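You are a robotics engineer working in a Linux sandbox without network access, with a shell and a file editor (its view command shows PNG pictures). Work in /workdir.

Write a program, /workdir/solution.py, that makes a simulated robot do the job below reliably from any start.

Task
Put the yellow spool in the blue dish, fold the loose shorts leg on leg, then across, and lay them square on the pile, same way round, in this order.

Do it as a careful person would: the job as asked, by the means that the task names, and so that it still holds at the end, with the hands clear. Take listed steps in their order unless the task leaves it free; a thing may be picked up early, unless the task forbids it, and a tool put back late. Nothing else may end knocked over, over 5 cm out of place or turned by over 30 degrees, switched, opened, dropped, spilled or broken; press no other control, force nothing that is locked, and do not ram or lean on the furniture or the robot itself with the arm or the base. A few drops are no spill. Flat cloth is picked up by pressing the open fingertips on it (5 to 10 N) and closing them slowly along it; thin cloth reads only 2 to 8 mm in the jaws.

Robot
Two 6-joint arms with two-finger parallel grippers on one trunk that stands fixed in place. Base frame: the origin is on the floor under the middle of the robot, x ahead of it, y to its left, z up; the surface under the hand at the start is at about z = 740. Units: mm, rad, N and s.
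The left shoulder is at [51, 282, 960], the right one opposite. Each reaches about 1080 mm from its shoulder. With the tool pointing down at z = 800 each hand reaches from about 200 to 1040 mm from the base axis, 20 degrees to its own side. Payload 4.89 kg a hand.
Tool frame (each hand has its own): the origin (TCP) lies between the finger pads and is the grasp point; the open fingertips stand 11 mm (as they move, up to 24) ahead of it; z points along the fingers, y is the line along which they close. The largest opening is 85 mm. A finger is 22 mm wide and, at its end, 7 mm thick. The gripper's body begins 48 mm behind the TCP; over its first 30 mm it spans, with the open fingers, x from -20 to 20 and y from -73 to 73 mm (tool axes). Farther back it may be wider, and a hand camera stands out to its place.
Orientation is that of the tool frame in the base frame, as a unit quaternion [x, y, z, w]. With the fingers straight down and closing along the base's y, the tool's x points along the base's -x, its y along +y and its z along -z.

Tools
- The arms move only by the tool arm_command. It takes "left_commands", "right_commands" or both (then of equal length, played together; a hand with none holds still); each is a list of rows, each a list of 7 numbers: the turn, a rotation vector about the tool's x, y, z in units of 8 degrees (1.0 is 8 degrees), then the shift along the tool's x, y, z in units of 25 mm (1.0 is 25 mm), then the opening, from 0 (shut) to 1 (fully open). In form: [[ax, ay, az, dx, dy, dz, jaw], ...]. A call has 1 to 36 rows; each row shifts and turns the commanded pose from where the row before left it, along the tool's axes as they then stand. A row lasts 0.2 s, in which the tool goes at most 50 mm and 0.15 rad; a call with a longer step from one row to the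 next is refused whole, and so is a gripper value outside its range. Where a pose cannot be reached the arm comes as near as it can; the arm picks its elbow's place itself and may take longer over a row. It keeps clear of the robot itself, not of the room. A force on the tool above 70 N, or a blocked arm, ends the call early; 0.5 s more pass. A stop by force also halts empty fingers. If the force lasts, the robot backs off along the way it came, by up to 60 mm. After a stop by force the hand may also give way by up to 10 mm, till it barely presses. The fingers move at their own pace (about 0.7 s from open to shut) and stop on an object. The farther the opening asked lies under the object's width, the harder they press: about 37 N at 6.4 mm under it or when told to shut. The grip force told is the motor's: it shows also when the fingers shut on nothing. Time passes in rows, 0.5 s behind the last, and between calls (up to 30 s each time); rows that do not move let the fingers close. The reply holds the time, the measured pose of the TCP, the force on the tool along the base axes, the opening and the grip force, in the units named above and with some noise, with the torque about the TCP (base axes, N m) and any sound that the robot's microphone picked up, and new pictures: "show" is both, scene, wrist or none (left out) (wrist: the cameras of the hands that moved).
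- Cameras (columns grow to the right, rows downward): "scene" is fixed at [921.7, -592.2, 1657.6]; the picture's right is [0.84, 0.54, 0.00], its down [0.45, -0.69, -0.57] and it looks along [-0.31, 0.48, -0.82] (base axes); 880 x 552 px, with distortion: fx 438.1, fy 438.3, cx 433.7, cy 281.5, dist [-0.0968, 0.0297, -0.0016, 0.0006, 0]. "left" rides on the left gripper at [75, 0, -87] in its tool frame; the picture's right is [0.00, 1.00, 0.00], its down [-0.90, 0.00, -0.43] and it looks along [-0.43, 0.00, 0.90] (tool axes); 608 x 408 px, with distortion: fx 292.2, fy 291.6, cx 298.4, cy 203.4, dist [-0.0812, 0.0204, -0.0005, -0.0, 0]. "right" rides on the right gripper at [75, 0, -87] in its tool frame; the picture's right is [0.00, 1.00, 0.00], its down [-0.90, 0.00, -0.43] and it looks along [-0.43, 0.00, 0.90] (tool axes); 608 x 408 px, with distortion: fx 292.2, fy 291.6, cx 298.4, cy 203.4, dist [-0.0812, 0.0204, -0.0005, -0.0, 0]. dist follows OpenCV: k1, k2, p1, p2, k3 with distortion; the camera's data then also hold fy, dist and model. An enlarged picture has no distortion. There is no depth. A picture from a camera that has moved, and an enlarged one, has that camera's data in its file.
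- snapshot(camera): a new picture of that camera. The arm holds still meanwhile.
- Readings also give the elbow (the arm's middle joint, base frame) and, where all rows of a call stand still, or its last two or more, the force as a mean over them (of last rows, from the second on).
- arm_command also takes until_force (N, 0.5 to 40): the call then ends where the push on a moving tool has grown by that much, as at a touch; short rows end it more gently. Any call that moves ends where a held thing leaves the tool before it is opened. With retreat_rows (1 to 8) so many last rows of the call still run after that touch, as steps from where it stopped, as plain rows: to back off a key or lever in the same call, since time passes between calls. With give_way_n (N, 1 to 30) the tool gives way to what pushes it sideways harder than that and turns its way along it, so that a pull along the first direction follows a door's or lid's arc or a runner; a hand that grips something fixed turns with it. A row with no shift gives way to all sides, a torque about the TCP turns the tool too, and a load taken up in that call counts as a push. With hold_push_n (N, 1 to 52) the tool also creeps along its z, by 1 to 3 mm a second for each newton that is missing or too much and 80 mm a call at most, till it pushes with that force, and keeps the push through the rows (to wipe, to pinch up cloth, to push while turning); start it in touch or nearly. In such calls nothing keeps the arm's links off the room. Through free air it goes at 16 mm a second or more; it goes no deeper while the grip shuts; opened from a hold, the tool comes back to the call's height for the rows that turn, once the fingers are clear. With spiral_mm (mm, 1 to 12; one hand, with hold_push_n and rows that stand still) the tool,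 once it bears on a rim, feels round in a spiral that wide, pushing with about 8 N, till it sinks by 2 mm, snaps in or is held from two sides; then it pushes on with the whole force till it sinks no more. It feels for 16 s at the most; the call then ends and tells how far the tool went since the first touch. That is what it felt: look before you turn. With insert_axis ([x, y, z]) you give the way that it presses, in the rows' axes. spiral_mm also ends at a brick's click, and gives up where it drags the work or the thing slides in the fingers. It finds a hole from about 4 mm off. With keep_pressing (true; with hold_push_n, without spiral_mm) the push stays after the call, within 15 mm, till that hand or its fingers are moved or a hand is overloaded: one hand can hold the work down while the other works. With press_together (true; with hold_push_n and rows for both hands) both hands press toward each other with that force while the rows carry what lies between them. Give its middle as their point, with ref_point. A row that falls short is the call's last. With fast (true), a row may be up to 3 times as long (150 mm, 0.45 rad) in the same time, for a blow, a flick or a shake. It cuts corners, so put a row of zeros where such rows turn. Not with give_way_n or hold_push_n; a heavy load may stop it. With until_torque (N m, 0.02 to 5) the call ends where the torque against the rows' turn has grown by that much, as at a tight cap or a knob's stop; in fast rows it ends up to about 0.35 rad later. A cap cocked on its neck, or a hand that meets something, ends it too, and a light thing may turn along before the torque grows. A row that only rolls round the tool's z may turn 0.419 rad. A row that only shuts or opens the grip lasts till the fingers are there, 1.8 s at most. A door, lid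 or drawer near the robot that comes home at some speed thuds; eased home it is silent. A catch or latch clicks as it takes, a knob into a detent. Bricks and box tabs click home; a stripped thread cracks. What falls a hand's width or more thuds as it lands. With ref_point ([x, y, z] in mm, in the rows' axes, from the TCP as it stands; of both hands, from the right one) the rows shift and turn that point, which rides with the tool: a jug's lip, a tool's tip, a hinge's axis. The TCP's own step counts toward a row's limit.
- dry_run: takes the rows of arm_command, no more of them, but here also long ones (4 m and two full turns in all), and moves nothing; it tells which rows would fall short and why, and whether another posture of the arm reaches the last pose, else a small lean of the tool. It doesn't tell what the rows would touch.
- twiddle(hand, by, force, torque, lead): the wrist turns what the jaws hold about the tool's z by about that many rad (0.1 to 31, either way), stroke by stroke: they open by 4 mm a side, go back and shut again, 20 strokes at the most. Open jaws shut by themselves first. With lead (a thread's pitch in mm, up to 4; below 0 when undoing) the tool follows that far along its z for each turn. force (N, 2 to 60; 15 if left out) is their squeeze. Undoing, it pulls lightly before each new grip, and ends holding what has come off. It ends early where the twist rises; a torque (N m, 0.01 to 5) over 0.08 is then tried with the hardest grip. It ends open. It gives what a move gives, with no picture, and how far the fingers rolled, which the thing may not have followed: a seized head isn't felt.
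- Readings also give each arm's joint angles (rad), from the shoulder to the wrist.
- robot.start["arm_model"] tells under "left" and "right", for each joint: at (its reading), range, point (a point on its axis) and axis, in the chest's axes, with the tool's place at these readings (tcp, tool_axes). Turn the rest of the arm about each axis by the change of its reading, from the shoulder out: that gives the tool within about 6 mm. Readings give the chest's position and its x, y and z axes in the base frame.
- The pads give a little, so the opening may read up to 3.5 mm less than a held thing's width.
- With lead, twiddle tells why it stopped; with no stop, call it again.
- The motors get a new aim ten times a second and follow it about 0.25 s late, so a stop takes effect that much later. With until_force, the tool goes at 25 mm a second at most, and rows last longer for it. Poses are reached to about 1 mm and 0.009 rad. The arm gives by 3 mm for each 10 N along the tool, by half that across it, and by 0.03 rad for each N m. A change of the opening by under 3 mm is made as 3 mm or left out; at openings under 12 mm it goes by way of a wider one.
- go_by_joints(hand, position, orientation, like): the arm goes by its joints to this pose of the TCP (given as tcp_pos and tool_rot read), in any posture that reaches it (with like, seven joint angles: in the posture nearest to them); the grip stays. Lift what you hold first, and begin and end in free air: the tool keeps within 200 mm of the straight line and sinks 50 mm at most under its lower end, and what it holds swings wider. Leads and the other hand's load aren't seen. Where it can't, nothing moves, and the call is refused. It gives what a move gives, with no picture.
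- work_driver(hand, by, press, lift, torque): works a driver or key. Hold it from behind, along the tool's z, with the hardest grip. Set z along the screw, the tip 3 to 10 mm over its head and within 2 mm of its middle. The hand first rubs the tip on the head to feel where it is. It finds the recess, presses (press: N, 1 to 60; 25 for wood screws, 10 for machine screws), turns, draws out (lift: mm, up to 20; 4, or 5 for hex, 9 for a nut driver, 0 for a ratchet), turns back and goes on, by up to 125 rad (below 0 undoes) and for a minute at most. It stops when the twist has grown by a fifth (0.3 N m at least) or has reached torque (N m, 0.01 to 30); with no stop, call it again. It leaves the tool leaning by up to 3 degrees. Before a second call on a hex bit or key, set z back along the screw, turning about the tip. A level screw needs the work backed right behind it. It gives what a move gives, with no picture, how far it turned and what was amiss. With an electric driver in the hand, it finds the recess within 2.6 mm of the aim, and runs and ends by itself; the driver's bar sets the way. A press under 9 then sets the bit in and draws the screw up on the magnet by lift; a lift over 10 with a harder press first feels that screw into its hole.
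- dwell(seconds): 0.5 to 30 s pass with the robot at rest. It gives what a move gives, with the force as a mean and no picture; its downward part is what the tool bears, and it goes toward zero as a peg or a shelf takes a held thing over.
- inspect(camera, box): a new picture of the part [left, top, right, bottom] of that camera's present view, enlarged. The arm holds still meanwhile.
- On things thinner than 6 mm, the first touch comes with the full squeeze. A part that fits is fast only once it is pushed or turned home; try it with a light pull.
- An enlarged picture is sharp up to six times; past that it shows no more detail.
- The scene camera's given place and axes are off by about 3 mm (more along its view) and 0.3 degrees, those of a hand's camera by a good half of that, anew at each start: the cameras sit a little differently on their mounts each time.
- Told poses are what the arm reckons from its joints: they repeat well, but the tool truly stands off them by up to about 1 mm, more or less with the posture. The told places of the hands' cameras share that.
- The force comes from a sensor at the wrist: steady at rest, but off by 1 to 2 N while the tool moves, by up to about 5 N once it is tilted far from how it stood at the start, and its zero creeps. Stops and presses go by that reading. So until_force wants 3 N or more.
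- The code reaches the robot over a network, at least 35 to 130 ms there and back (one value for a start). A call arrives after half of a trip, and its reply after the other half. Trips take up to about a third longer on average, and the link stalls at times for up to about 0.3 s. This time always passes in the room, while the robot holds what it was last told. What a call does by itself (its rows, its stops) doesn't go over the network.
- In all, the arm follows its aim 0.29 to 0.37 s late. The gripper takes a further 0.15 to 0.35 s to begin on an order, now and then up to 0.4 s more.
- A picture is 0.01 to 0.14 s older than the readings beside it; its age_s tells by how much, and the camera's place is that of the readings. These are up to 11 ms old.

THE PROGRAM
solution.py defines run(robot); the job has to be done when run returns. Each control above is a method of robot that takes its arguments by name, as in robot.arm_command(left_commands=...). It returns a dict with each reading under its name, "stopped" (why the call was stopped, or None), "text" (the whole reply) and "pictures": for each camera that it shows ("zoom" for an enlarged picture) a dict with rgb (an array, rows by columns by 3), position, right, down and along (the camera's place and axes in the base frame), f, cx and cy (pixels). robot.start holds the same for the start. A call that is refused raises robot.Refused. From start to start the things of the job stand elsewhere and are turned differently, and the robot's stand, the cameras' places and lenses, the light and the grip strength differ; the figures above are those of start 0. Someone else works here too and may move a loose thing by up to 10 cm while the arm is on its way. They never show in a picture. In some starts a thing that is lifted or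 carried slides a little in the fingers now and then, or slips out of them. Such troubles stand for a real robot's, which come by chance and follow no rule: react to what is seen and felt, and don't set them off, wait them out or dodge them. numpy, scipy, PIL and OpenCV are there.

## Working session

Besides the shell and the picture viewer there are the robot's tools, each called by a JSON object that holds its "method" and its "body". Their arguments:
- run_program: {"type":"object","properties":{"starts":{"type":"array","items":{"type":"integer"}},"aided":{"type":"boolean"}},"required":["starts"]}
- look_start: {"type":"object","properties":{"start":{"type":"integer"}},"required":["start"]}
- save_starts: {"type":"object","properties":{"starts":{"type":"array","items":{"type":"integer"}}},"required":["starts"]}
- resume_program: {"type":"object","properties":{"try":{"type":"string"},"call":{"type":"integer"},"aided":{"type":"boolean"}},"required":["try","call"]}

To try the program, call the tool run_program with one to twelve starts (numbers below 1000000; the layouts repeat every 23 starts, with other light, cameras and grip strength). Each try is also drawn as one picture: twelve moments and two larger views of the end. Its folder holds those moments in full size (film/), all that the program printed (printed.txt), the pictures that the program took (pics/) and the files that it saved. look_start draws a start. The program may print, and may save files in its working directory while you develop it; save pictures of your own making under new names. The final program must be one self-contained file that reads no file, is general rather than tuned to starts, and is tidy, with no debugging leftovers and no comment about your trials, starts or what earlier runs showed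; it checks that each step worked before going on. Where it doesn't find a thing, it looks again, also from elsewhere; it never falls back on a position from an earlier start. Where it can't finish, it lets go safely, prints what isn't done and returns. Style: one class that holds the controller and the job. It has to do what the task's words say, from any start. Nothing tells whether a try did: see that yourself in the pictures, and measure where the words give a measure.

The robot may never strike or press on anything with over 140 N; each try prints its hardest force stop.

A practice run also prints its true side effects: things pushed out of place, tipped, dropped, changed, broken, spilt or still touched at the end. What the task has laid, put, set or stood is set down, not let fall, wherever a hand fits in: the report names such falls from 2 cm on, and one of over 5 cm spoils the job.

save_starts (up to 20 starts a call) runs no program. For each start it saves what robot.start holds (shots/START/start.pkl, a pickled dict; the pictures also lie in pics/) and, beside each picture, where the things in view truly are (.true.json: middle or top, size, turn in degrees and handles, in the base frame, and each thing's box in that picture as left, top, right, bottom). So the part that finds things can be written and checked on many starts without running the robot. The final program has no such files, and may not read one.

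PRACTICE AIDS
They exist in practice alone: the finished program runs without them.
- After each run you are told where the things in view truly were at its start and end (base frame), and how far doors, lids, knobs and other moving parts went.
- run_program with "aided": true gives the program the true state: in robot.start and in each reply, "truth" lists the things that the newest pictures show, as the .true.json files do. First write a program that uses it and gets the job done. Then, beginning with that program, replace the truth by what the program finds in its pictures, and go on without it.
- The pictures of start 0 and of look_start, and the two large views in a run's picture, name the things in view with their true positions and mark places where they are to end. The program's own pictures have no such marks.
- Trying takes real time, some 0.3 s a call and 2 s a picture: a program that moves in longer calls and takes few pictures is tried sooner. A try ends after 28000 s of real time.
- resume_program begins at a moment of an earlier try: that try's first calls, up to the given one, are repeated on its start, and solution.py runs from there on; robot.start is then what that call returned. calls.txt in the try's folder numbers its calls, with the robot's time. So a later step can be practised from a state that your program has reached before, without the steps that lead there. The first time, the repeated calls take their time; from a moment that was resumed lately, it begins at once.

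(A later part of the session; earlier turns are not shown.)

View /workdir/v/s.jpg

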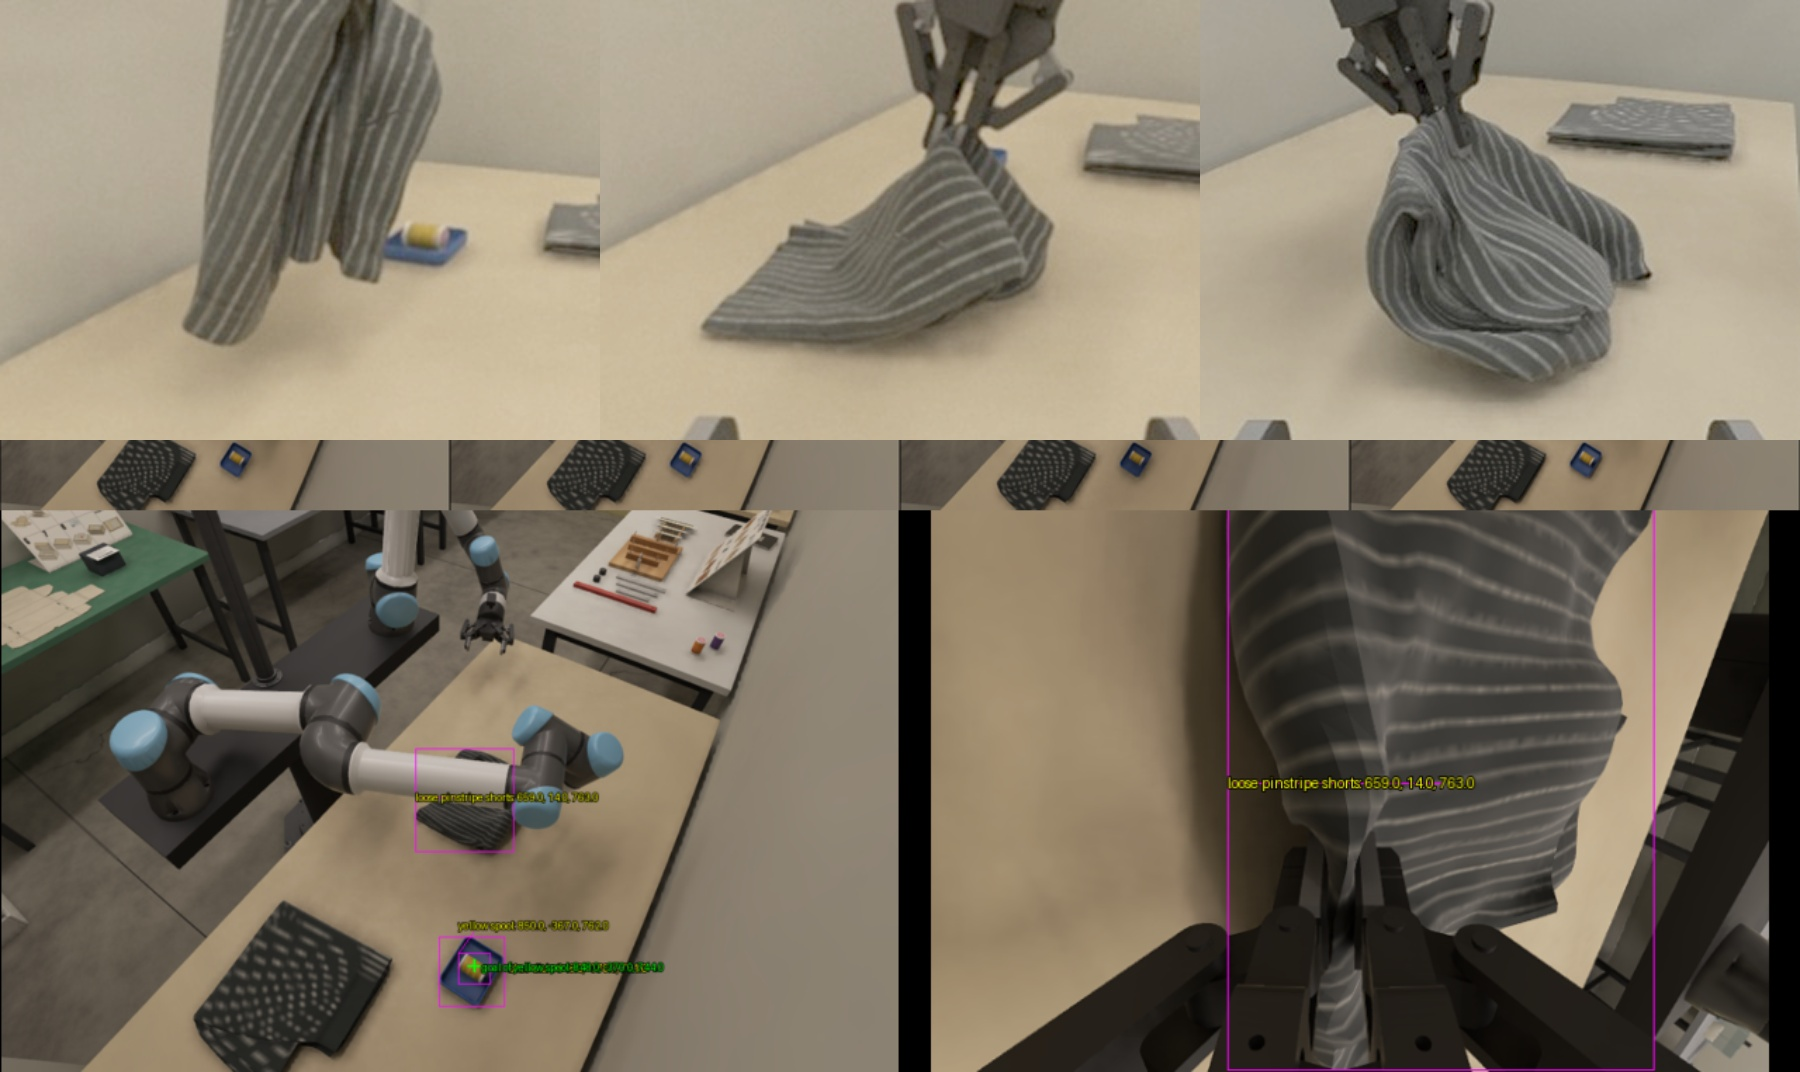

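```bash
cd /workdir && wc -l job.py dev.py && sed -n 1,420p job.py
```

```text
 1047 job.py
   86 dev.py
 1133 total
"""Puts the spool in the dish, spreads the loose shorts, folds them twice and lays them on the pile."""
import itertools
import math

import cv2
import numpy as np
from scipy import ndimage
from scipy.spatial.transform import Rotation

HANDS = ("left", "right")
OTHER = {"left": "right", "right": "left"}
SIDE = {"left": 1.0, "right": -1.0}
UP = np.array([0.0, 0.0, 1.0])

# The robot, in mm.
TOOL_DOWN = np.diag([-1.0, 1.0, -1.0])
FULL_GAP = 85.0
TIP_OPEN, TIP_SHUT = 11.0, 24.0
CAMERA_AT = np.array([75.0, 0.0, -87.0])
LINK_RADII = np.repeat([62.0, 62, 48, 46, 46, 44, 28, 25, 26], 7)
FINGER_LINK = np.repeat(np.arange(9), 7) == 7
ARM_ROOM = 32.0
STEP, BRISK = 48.0, 80.0

# The things, in mm.
TABLE_TOP = 740.0
SPOOL_WIDTH = 35.0
PILE_HEIGHT = 32.0
# Outlines of the shorts with the waist's middle at the origin and the legs along x: one outer seam,
# the spread pair, the pair folded leg on leg. Last the folded pair, from the corner where both folds meet.
OUTER_SEAM = np.array([(0, 178), (48, 182), (100, 205), (160, 232), (220, 248), (280, 256), (295, 268), (380, 274), (462, 276)], float)
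HALVED = np.vstack([(0, 0), (278, 0), (300, 17), (462, 47), OUTER_SEAM[::-1]])
SPREAD = np.vstack([HALVED[:1:-1] * (1, -1), HALVED[1:]])
FOLDED = np.array([(0, 0), (0, -255), (30, -268), (200, -276), (200, -187), (214, -182), (262, -178), (262, 0)], float)
LENGTH, WAIST, CROSS_FOLD = 462.0, 356.0, 262.0
SEAM = float(np.linalg.norm(OUTER_SEAM[-1] - OUTER_SEAM[0]))

# The top view in which the table is charted.
CELL = 2.0
MAP_X, MAP_Y = (100.0, 1260.0), (-1360.0, 900.0)
GRID = np.dstack(np.meshgrid(np.arange(*MAP_X, CELL), np.arange(*MAP_Y, CELL), indexing="ij"))


def unit(v):
    v = np.asarray(v, float)
    return v / max(np.linalg.norm(v), 1e-9)


def dist(a, b):
    return float(np.linalg.norm(np.asarray(a, float) - np.asarray(b, float)))


def heading(v):
    return math.degrees(math.atan2(v[1], v[0]))


def direction(angle):
    return np.array([math.cos(math.radians(angle)), math.sin(math.radians(angle))])


def left_of(v):
    return np.array([-v[1], v[0]])


def wrap(angle, period=360.0):
    return (angle + period / 2) % period - period / 2


def turn(axis, angle):
    return Rotation.from_rotvec(unit(axis) * math.radians(angle)).as_matrix()


def at(xy, z):
    return np.array([xy[0], xy[1], z], float)


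def placed(points, origin, angle):
    """Points of a flat shape, turned by the angle and moved to the origin."""
    along = direction(angle)
    return np.asarray(origin) + np.asarray(points, float) @ np.array([along, left_of(along)])


def tool(yaw, lean=0.0, toward=0.0):
    """Fingers down and camera looking along yaw, with the fingertips leaning toward a heading."""
    return turn(at(direction(toward - 90), 0), lean) @ turn(UP, yaw) @ TOOL_DOWN


def yaw_of(rot):
    return heading(rot[:, 1]) - 90


def cell(p):
    return (np.asarray(p, float)[..., :2] - (MAP_X[0], MAP_Y[0])) / CELL


def world(c):
    return np.asarray(c, float) * CELL + (MAP_X[0], MAP_Y[0])


def sample(layer, points):
    """The values of a top view layer at these places."""
    index = np.clip(np.round(cell(points)).astype(int), 0, np.array(layer.shape[:2]) - 1)
    return layer[index[..., 0], index[..., 1]]


def morph(mask, operation, radius):
    size = 2 * int(round(radius / CELL)) + 1
    return cv2.morphologyEx(mask.astype(np.uint8), operation, cv2.getStructuringElement(cv2.MORPH_ELLIPSE, (size, size))) > 0


def blur(layer, mm):
    return cv2.GaussianBlur(layer.astype(np.float32), (0, 0), mm / CELL)


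def filled(polygon):
    mask = np.zeros(GRID.shape[:2], np.uint8)
    cv2.fillPoly(mask, [np.int32(np.round(cell(polygon)[:, ::-1] * 16))], 1, shift=4)
    return mask > 0


def distance_to(mask):
    return cv2.distanceTransform((~mask).astype(np.uint8), cv2.DIST_L2, 5) * CELL


def blobs(mask, least):
    """The connected parts of at least this area, largest first."""
    labels, _ = ndimage.label(mask)
    areas = np.bincount(labels.ravel())[1:] * CELL ** 2
    return [labels == i + 1 for i in np.argsort(-areas) if areas[i] >= least]


def resampled(polygon, step):
    """Evenly spaced points round a closed polygon."""
    closed = np.vstack([polygon, polygon[:1]])
    run = np.r_[0, np.cumsum(np.linalg.norm(np.diff(closed, axis=0), axis=1))]
    marks = np.arange(0, run[-1], step)
    return np.c_[np.interp(marks, run, closed[:, 0]), np.interp(marks, run, closed[:, 1])]


def covering(shape):
    """Points on a shape's rim and within it."""
    rim = resampled(shape, 50)
    return np.vstack([rim, (rim[::2] + rim.mean(0)) / 2, (3 * rim + rim.mean(0)) / 4])


def outline(mask):
    """The rim of a blob, anticlockwise, a point every 4 mm."""
    contour = max(cv2.findContours(mask.astype(np.uint8), cv2.RETR_EXTERNAL, cv2.CHAIN_APPROX_NONE)[0], key=len)
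    rim = ndimage.gaussian_filter1d(world(contour[:, 0, ::-1]), 1.5, axis=0, mode="wrap")
    ahead = np.roll(rim, -1, axis=0)
    return resampled(rim if np.sum(rim[:, 0] * ahead[:, 1] - rim[:, 1] * ahead[:, 0]) > 0 else rim[::-1], 4.0)


def tangents(rim, reach=3):
    step = np.roll(rim, -reach, axis=0) - np.roll(rim, reach, axis=0)
    return step / np.maximum(np.linalg.norm(step, axis=1, keepdims=True), 1e-9)


def corners_of(rim, least=38.0):
    """The rim's outward corners, as (index, degrees of turn, direction into the blob)."""
    before, after = rim - np.roll(rim, 8, axis=0), np.roll(rim, -8, axis=0) - rim
    bend = wrap(np.degrees(np.arctan2(after[:, 1], after[:, 0]) - np.arctan2(before[:, 1], before[:, 0])))
    peaks = np.where((bend == ndimage.maximum_filter1d(bend, 13, mode="wrap")) & (bend > least))[0]
    return [(i, bend[i], unit(unit(after[i]) - unit(before[i]))) for i in peaks]


def project(pic, points):
    offset = np.asarray(points, np.float32) - np.float32(pic["position"])
    depth = offset @ np.float32(pic["along"])
    x, y = (np.clip(offset @ np.float32(pic[axis]) / np.maximum(depth, 1.0), -2.2, 2.2) for axis in ("right", "down"))
    k1, k2, p1, p2, k3 = (float(k) for k in pic.get("dist", np.zeros(5)))
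    r2 = x * x + y * y
    radial = 1 + r2 * (k1 + r2 * (k2 + r2 * k3))
    u = pic["f"] * (x * radial + 2 * p1 * x * y + p2 * (r2 + 2 * x * x)) + pic["cx"]
    v = pic.get("fy", pic["f"]) * (y * radial + p1 * (r2 + 2 * y * y) + 2 * p2 * x * y) + pic["cy"]
    return u, v, depth


def back_project(pic, pixels, z):
    """Where the rays through these pixels meet the height z."""
    lens = np.array([[pic["f"], 0, pic["cx"]], [0, pic.get("fy", pic["f"]), pic["cy"]], [0, 0, 1]])
    flat = cv2.undistortPoints(np.asarray(pixels, float).reshape(-1, 1, 2), lens, np.asarray(pic.get("dist", np.zeros(5)), float))[:, 0]
    rays = flat[:, :1] * pic["right"] + flat[:, 1:] * pic["down"] + pic["along"]
    return pic["position"] + rays * ((z - pic["position"][2]) / rays[:, 2:])


class Job:
    """The controller and the job. A step that goes wrong raises RuntimeError, and the job looks again."""

    def __init__(self, robot):
        self.robot = robot
        self.state = dict(robot.start)
        self.arms = {h: self.measure_arm(self.model()[h]) for h in HANDS}
        self.aim = {h: self.measured(h) for h in HANDS}
        self.jaw = {h: 0.0 if self.state[h + "_gripper_force"] > 10 else min(1.0, self.gap(h) / FULL_GAP) for h in HANDS}
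        self.table = None
        self.wall = math.inf
        self.target = None
        self.dish = None
        self.pile = None
        self.room = None
        self.shorts_at = None

    def model(self):  #DEV
        return self.robot.start["arm_model"]  #DEV

    # ---------------------------------------------------------------- the arms' geometry

    def measure_arm(self, model):
        arm = {name: np.array(value, float) for name, value in model.items()}
        point, axis = arm["point"], arm["axis"]
        arm["chest"] = np.array(self.state["chest position"], float)
        arm["base"] = point[0] + arm["chest"]
        arm["offset"] = float((point[5] - point[0]) @ axis[1])
        arm["upper"] = np.linalg.norm(np.cross(point[3] - point[1], axis[1]))
        arm["fore"] = np.linalg.norm(np.cross(point[4] - point[3], axis[1]))
        arm["wrist"] = np.linalg.norm(np.cross(point[6] - point[5], axis[6]))
        arm["hand"] = abs(float((arm["tcp"] - point[5]) @ axis[6]))
        return arm

    def joints(self, h):
        """The places of an arm's joints at its present angles."""
        arm = self.arms[h]
        rot, shift, places = np.eye(3), arm["chest"], []
        for point, axis, angle in zip(arm["point"], arm["axis"], np.array(self.state[h + "_joint angles"]) - arm["at"]):
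            places.append(rot @ point + shift)
            step = Rotation.from_rotvec(axis * angle).as_matrix()
            rot, shift = rot @ step, shift + rot @ (point - step @ point)
        return places

    def posture(self, h, pos, rot, limit=0.985):
        """Balls that fill the arm's links at this pose, or None where it is out of reach or meets the table or the wall."""
        arm, z = self.arms[h], rot[:, 2]
        wrist = pos - arm["hand"] * z - arm["base"]
        radius = math.hypot(wrist[0], wrist[1])
        if radius < abs(arm["offset"]) + 45:
            return None
        out = at(direction(heading(wrist) - math.degrees(math.asin(arm["offset"] / radius))), 0)
        link = unit((z @ out) * UP - z[2] * out)
        cuff = wrist - arm["wrist"] * link
        span = math.hypot(cuff @ out, cuff[2])
        if not 0.16 < span / (arm["upper"] + arm["fore"]) < limit or rot[:, 0] @ link > 0.95:
            return None
        rise = math.atan2(cuff[2], cuff @ out) + math.acos((span ** 2 + arm["upper"] ** 2 - arm["fore"] ** 2) / (2 * span * arm["upper"]))
        elbow = arm["upper"] * (math.cos(rise) * out + math.sin(rise) * UP)
        inward, tip, across = at(left_of(out), 0) * arm["offset"], pos - arm["base"], 40 * rot[:, 1]
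        ends = np.array([(inward, elbow + inward), (elbow + inward, elbow), (elbow, cuff - inward), (cuff - 1.4 * inward, cuff),
                         (cuff - 55 * link, wrist), (wrist - 55 * z, tip - 90 * z), (tip - 50 * z - across, tip - 50 * z + across),
                         (tip - 50 * z, tip), (tip - 90 * z, tip + rot @ CAMERA_AT)])
        balls = arm["base"] + (ends[:, :1] + (ends[:, 1:] - ends[:, :1]) * np.linspace(0, 1, 7)[:, None]).reshape(-1, 3)
        free = ((balls[:, 2] - LINK_RADII > TABLE_TOP - 3) | FINGER_LINK) & (balls[:, 0] + LINK_RADII < self.wall)
        return balls if free.all() else None

    @staticmethod
    def apart(balls, others, room=ARM_ROOM):
        return (np.linalg.norm(balls[:, None] - others, axis=2) - LINK_RADII[:, None] - LINK_RADII).min() > room

    def outward(self, h, p):
        return heading(np.asarray(p)[:2] - self.arms[h]["base"][:2])

    def reach_for(self, h, p, yaw=None, jaw=None):
        """The most upright pose at p with about this yaw, or None."""
        out = self.outward(h, p)
        yaw = out if yaw is None else out + np.clip(wrap(yaw - out), -110, 110)
        for lean in range(0, 85, 4):
            rot = tool(yaw, lean, out)
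            if self.posture(h, p, rot, 0.972) is not None:
                return p, rot, jaw
        return None

    # ---------------------------------------------------------------- moving

    def measured(self, h):
        return np.array(self.state[h + "_tcp_pos"], float), Rotation.from_quat(self.state[h + "_tool_rot"]).as_matrix()

    def pos(self, h):
        return self.aim[h][0].copy()

    def gap(self, h):
        return self.state[h + "_finger_gap"]

    def tracks(self, legs, start=None):
        """Rows of (position, rotation, jaw) for both hands. A leg maps hands to such a triple, in which None keeps
        a part as it is; its "step" is the most mm in a row, and its "rows" the least number of rows."""
        now = {h: (*(start or self.aim)[h][:2], self.jaw[h]) for h in HANDS}
        tracks = {h: [] for h in HANDS}
        for leg in legs:
            goal = {h: tuple(old if new is None else new for old, new in zip(now[h], (*leg.get(h, ()), None, None, None))) for h in HANDS}
            spin = {h: Rotation.from_matrix(now[h][1].T @ goal[h][1]).as_rotvec() for h in HANDS}
            step = leg.get("step", STEP)
            needs = [(dist(goal[h][0], now[h][0]) / step, np.linalg.norm(spin[h]) / (0.145 * max(1, step / STEP))) for h in HANDS]
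            count = max(leg.get("rows", 1), math.ceil(np.max(needs)))
            shares = np.arange(1, count + 1) / count
            for h in HANDS:
                (p, rot, jaw), (q, _, new_jaw) = now[h], goal[h]
                turns = Rotation.from_rotvec(np.outer(shares, spin[h])).as_matrix()
                tracks[h] += [(p + t * (q - p), rot @ step, jaw + t * (new_jaw - jaw)) for t, step in zip(shares, turns)]
            now = goal
        return tracks

    def feasible(self, legs, start=None):
        """Whether the arms reach all along these legs and keep apart."""
        if any(pose is None for leg in legs for pose in leg.values()):
            return False
        tracks = self.tracks(legs, start)
        for row in list(zip(*tracks.values()))[::-1]:
            balls = [self.posture(h, p, rot, 0.994) for h, (p, rot, _) in zip(HANDS, row)]
            if balls[0] is None or balls[1] is None or not self.apart(*balls):
                return False
        return True

    def move(self, *legs, **options):
        """Plays the legs. Returns whether a touch that was asked for ended them."""
        if any(pose is None for leg in legs for pose in leg.values()):
            raise RuntimeError("a place is out of reach")
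        tracks = {h: track for h, track in self.tracks(legs).items() if any(h in leg for leg in legs)}
        if any(leg.get("step", STEP) > STEP for leg in legs):
            options["fast"] = True
        for first in range(0, max(map(len, tracks.values())), 36):
            commands = {}
            for h, track in tracks.items():
                (p, rot), rows = self.aim[h], []
                for q, new_rot, jaw in track[first:first + 36]:
                    spin = np.degrees(Rotation.from_matrix(rot.T @ new_rot).as_rotvec()) / 8
                    rows.append([float(v) for v in (*spin, *rot.T @ (q - p) / 25, np.clip(jaw, 0, 1))])
                    p, rot, self.jaw[h] = q, new_rot, jaw
                commands[h + "_commands"], self.aim[h] = rows, (p, rot)
            self.state.update(self.robot.arm_command(**commands, **options))
            stopped = self.state["stopped"]
            miss = max(dist(self.measured(h)[0], self.pos(h)) for h in tracks)
            self.log_move(commands, options, miss)  #DEV
            if stopped or miss > 12 or "hold_push_n" in options or "out of reach" in self.state["text"]:
                self.aim.update({h: self.measured(h) for h in tracks})
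            if stopped and "until_force" in options:
                return True
            if stopped or (miss > 30 and "hold_push_n" not in options):
                raise RuntimeError(stopped or "a hand fell short")
        return False

    def rest_pose(self, h):
        return np.array([430.0, SIDE[h] * 520, TABLE_TOP + 400]), tool(0)

    def travel(self, goals):
        """Takes empty hands through free air to these poses, one by way of its rest pose where the arms would meet."""
        rests = {h: self.rest_pose(h) for h in goals}
        ways = [[goals]]
        for h in goals:
            others = {o: pose for o, pose in goals.items() if o != h}
            ways += [[{h: goals[h]}, goals], [{h: rests[h], **others}, goals], [{h: rests[h]}, {h: rests[h], **others}, goals]]
        ways += [[rests, goals]] + [[rests, {h: goals[h]}, goals] for h in goals]
        self.move(*next((legs for legs in ways if self.feasible(legs)), [rests, goals]))

    def raised(self, hands, by):
        return {h: (self.pos(h) + by * UP,) for h in hands}

    # ---------------------------------------------------------------- seeing

    def picture(self, h):
        reply = self.robot.snapshot(camera=h)
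        self.truth = reply.get("truth")  #DEV
        pic = dict(reply["pictures"][h])
        pic["clear"] = self.clear_pixels(h, pic)
        rgb = cv2.GaussianBlur(pic["rgb"].astype(np.float32), (0, 0), 0.7)
        some = rgb[::3, ::3][pic["clear"][::3, ::3]]
        warmth = some[:, 0] - some[:, 2]
        wood = np.median(some[warmth > 0.75 * np.percentile(warmth, 90)], axis=0)
        pic["tint"], pic["warmth"] = rgb / wood, (rgb[..., 0] - rgb[..., 2]) / (wood[0] - wood[2])
        return pic

    def clear_pixels(self, camera, pic):
        """The pixels that the robot itself does not fill."""
        hidden = np.zeros(pic["rgb"].shape[:2], np.uint8)
        for h in HANDS:
            joints, (tcp, rot) = self.joints(h), self.measured(h)
            y, z, half = rot[:, 1], rot[:, 2], self.gap(h) / 2
            links = [(joints[0], joints[3], 85), (joints[3], joints[4], 70)]
            if h == camera:
                tip = TIP_SHUT + 3 if half < 38 else TIP_OPEN + 4
                finger = list(itertools.product((-14, 14), (half - 3, half + 13), (tip, -25)))
                knuckle = [(x, *yz) for x in (-18, 18) for yz in ((half + 4, -15), (half + 28, -15), (80, -48), (half / 2 + 8, -60), (80, -60))]
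                for part, side in itertools.product((finger, knuckle), (-1, 1)):
                    u, v, _ = project(pic, tcp + np.array(part) * (1, side, 1) @ rot.T)
                    cv2.fillConvexPoly(hidden, cv2.convexHull(np.int32(np.c_[u, v])), 1)
            else:
                links += [(joints[4], joints[5], 70), (joints[5], joints[6] - 100 * z, 70), (joints[6] - 110 * z, tcp - 80 * z, 60),
                          (tcp - 70 * z - 45 * y, tcp - 70 * z + 45 * y, 35), (tcp - 90 * z, tcp + rot @ CAMERA_AT, 35)]
                links += [(tcp - 60 * z + side * 45 * y, tcp + 10 * z + side * (half + 6) * y, 20) for side in (-1, 1)]
            for start, end, radius in links:
                for u, v, depth in zip(*project(pic, np.linspace(start, end, 14))):
                    slant = 1 + ((u - pic["cx"]) ** 2 + (v - pic["cy"]) ** 2) / pic["f"] ** 2 / 2
                    if depth > 40 and slant < 3:
                        cv2.circle(hidden, (int(u), int(v)), int(radius * slant * pic["f"] / depth), 1, -1)
        hidden[:2], hidden[int(len(hidden) * 0.96):], hidden[:, :2], hidden[:, -2:] = 1, 1, 1, 1
        return hidden == 0

    def chart(self, pics, height=4.0):
        """The top view at this height over the table: tint and warmth, both 1 on bare wood, and what was seen."""
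        points = np.dstack([GRID, np.full(GRID.shape[:2], TABLE_TOP + height)])
        tint, warmth = np.ones(GRID.shape[:2] + (3,), np.float32), np.ones(GRID.shape[:2], np.float32)
        best = np.full(GRID.shape[:2], np.inf, np.float32)
        for pic in pics:
            u, v, depth = (a.astype(np.float32) for a in project(pic, points))
            cost = np.hypot(1.5 * np.linalg.norm(GRID - pic["position"][:2], axis=2), pic["position"][2] - TABLE_TOP)
            use = (cv2.remap(pic["clear"].astype(np.uint8), u, v, cv2.INTER_NEAREST) > 0) & (depth > 30) & (cost < best)
            tint[use], warmth[use] = (cv2.remap(pic[layer], u, v, cv2.INTER_LINEAR)[use] for layer in ("tint", "warmth"))
            best[use] = cost[use]
        return {"tint": tint, "warmth": warmth, "seen": np.isfinite(best)}

    def view_pose(self, h, target, height, back=0.0):
        """An open-handed pose whose camera has the target in the middle of what the fingers leave free."""
        target = np.asarray(target, float)
        for back in np.arange(back, 600, 20.0):
            eye = at(target - back * direction(self.outward(h, target)), TABLE_TOP + height)
            ray = unit(at(target, TABLE_TOP) - eye)
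            side = unit(np.array([0.0, 1.0, 0.0]) - ray * ray[1])
            rot = np.column_stack([np.cross(side, ray), side, ray]) @ turn([0, 1, 0], 10)
            if self.posture(h, eye - rot @ CAMERA_AT, rot, 0.975) is not None:
                return eye - rot @ CAMERA_AT, rot, 1.0
        return (*self.rest_pose(h), 1.0)
```

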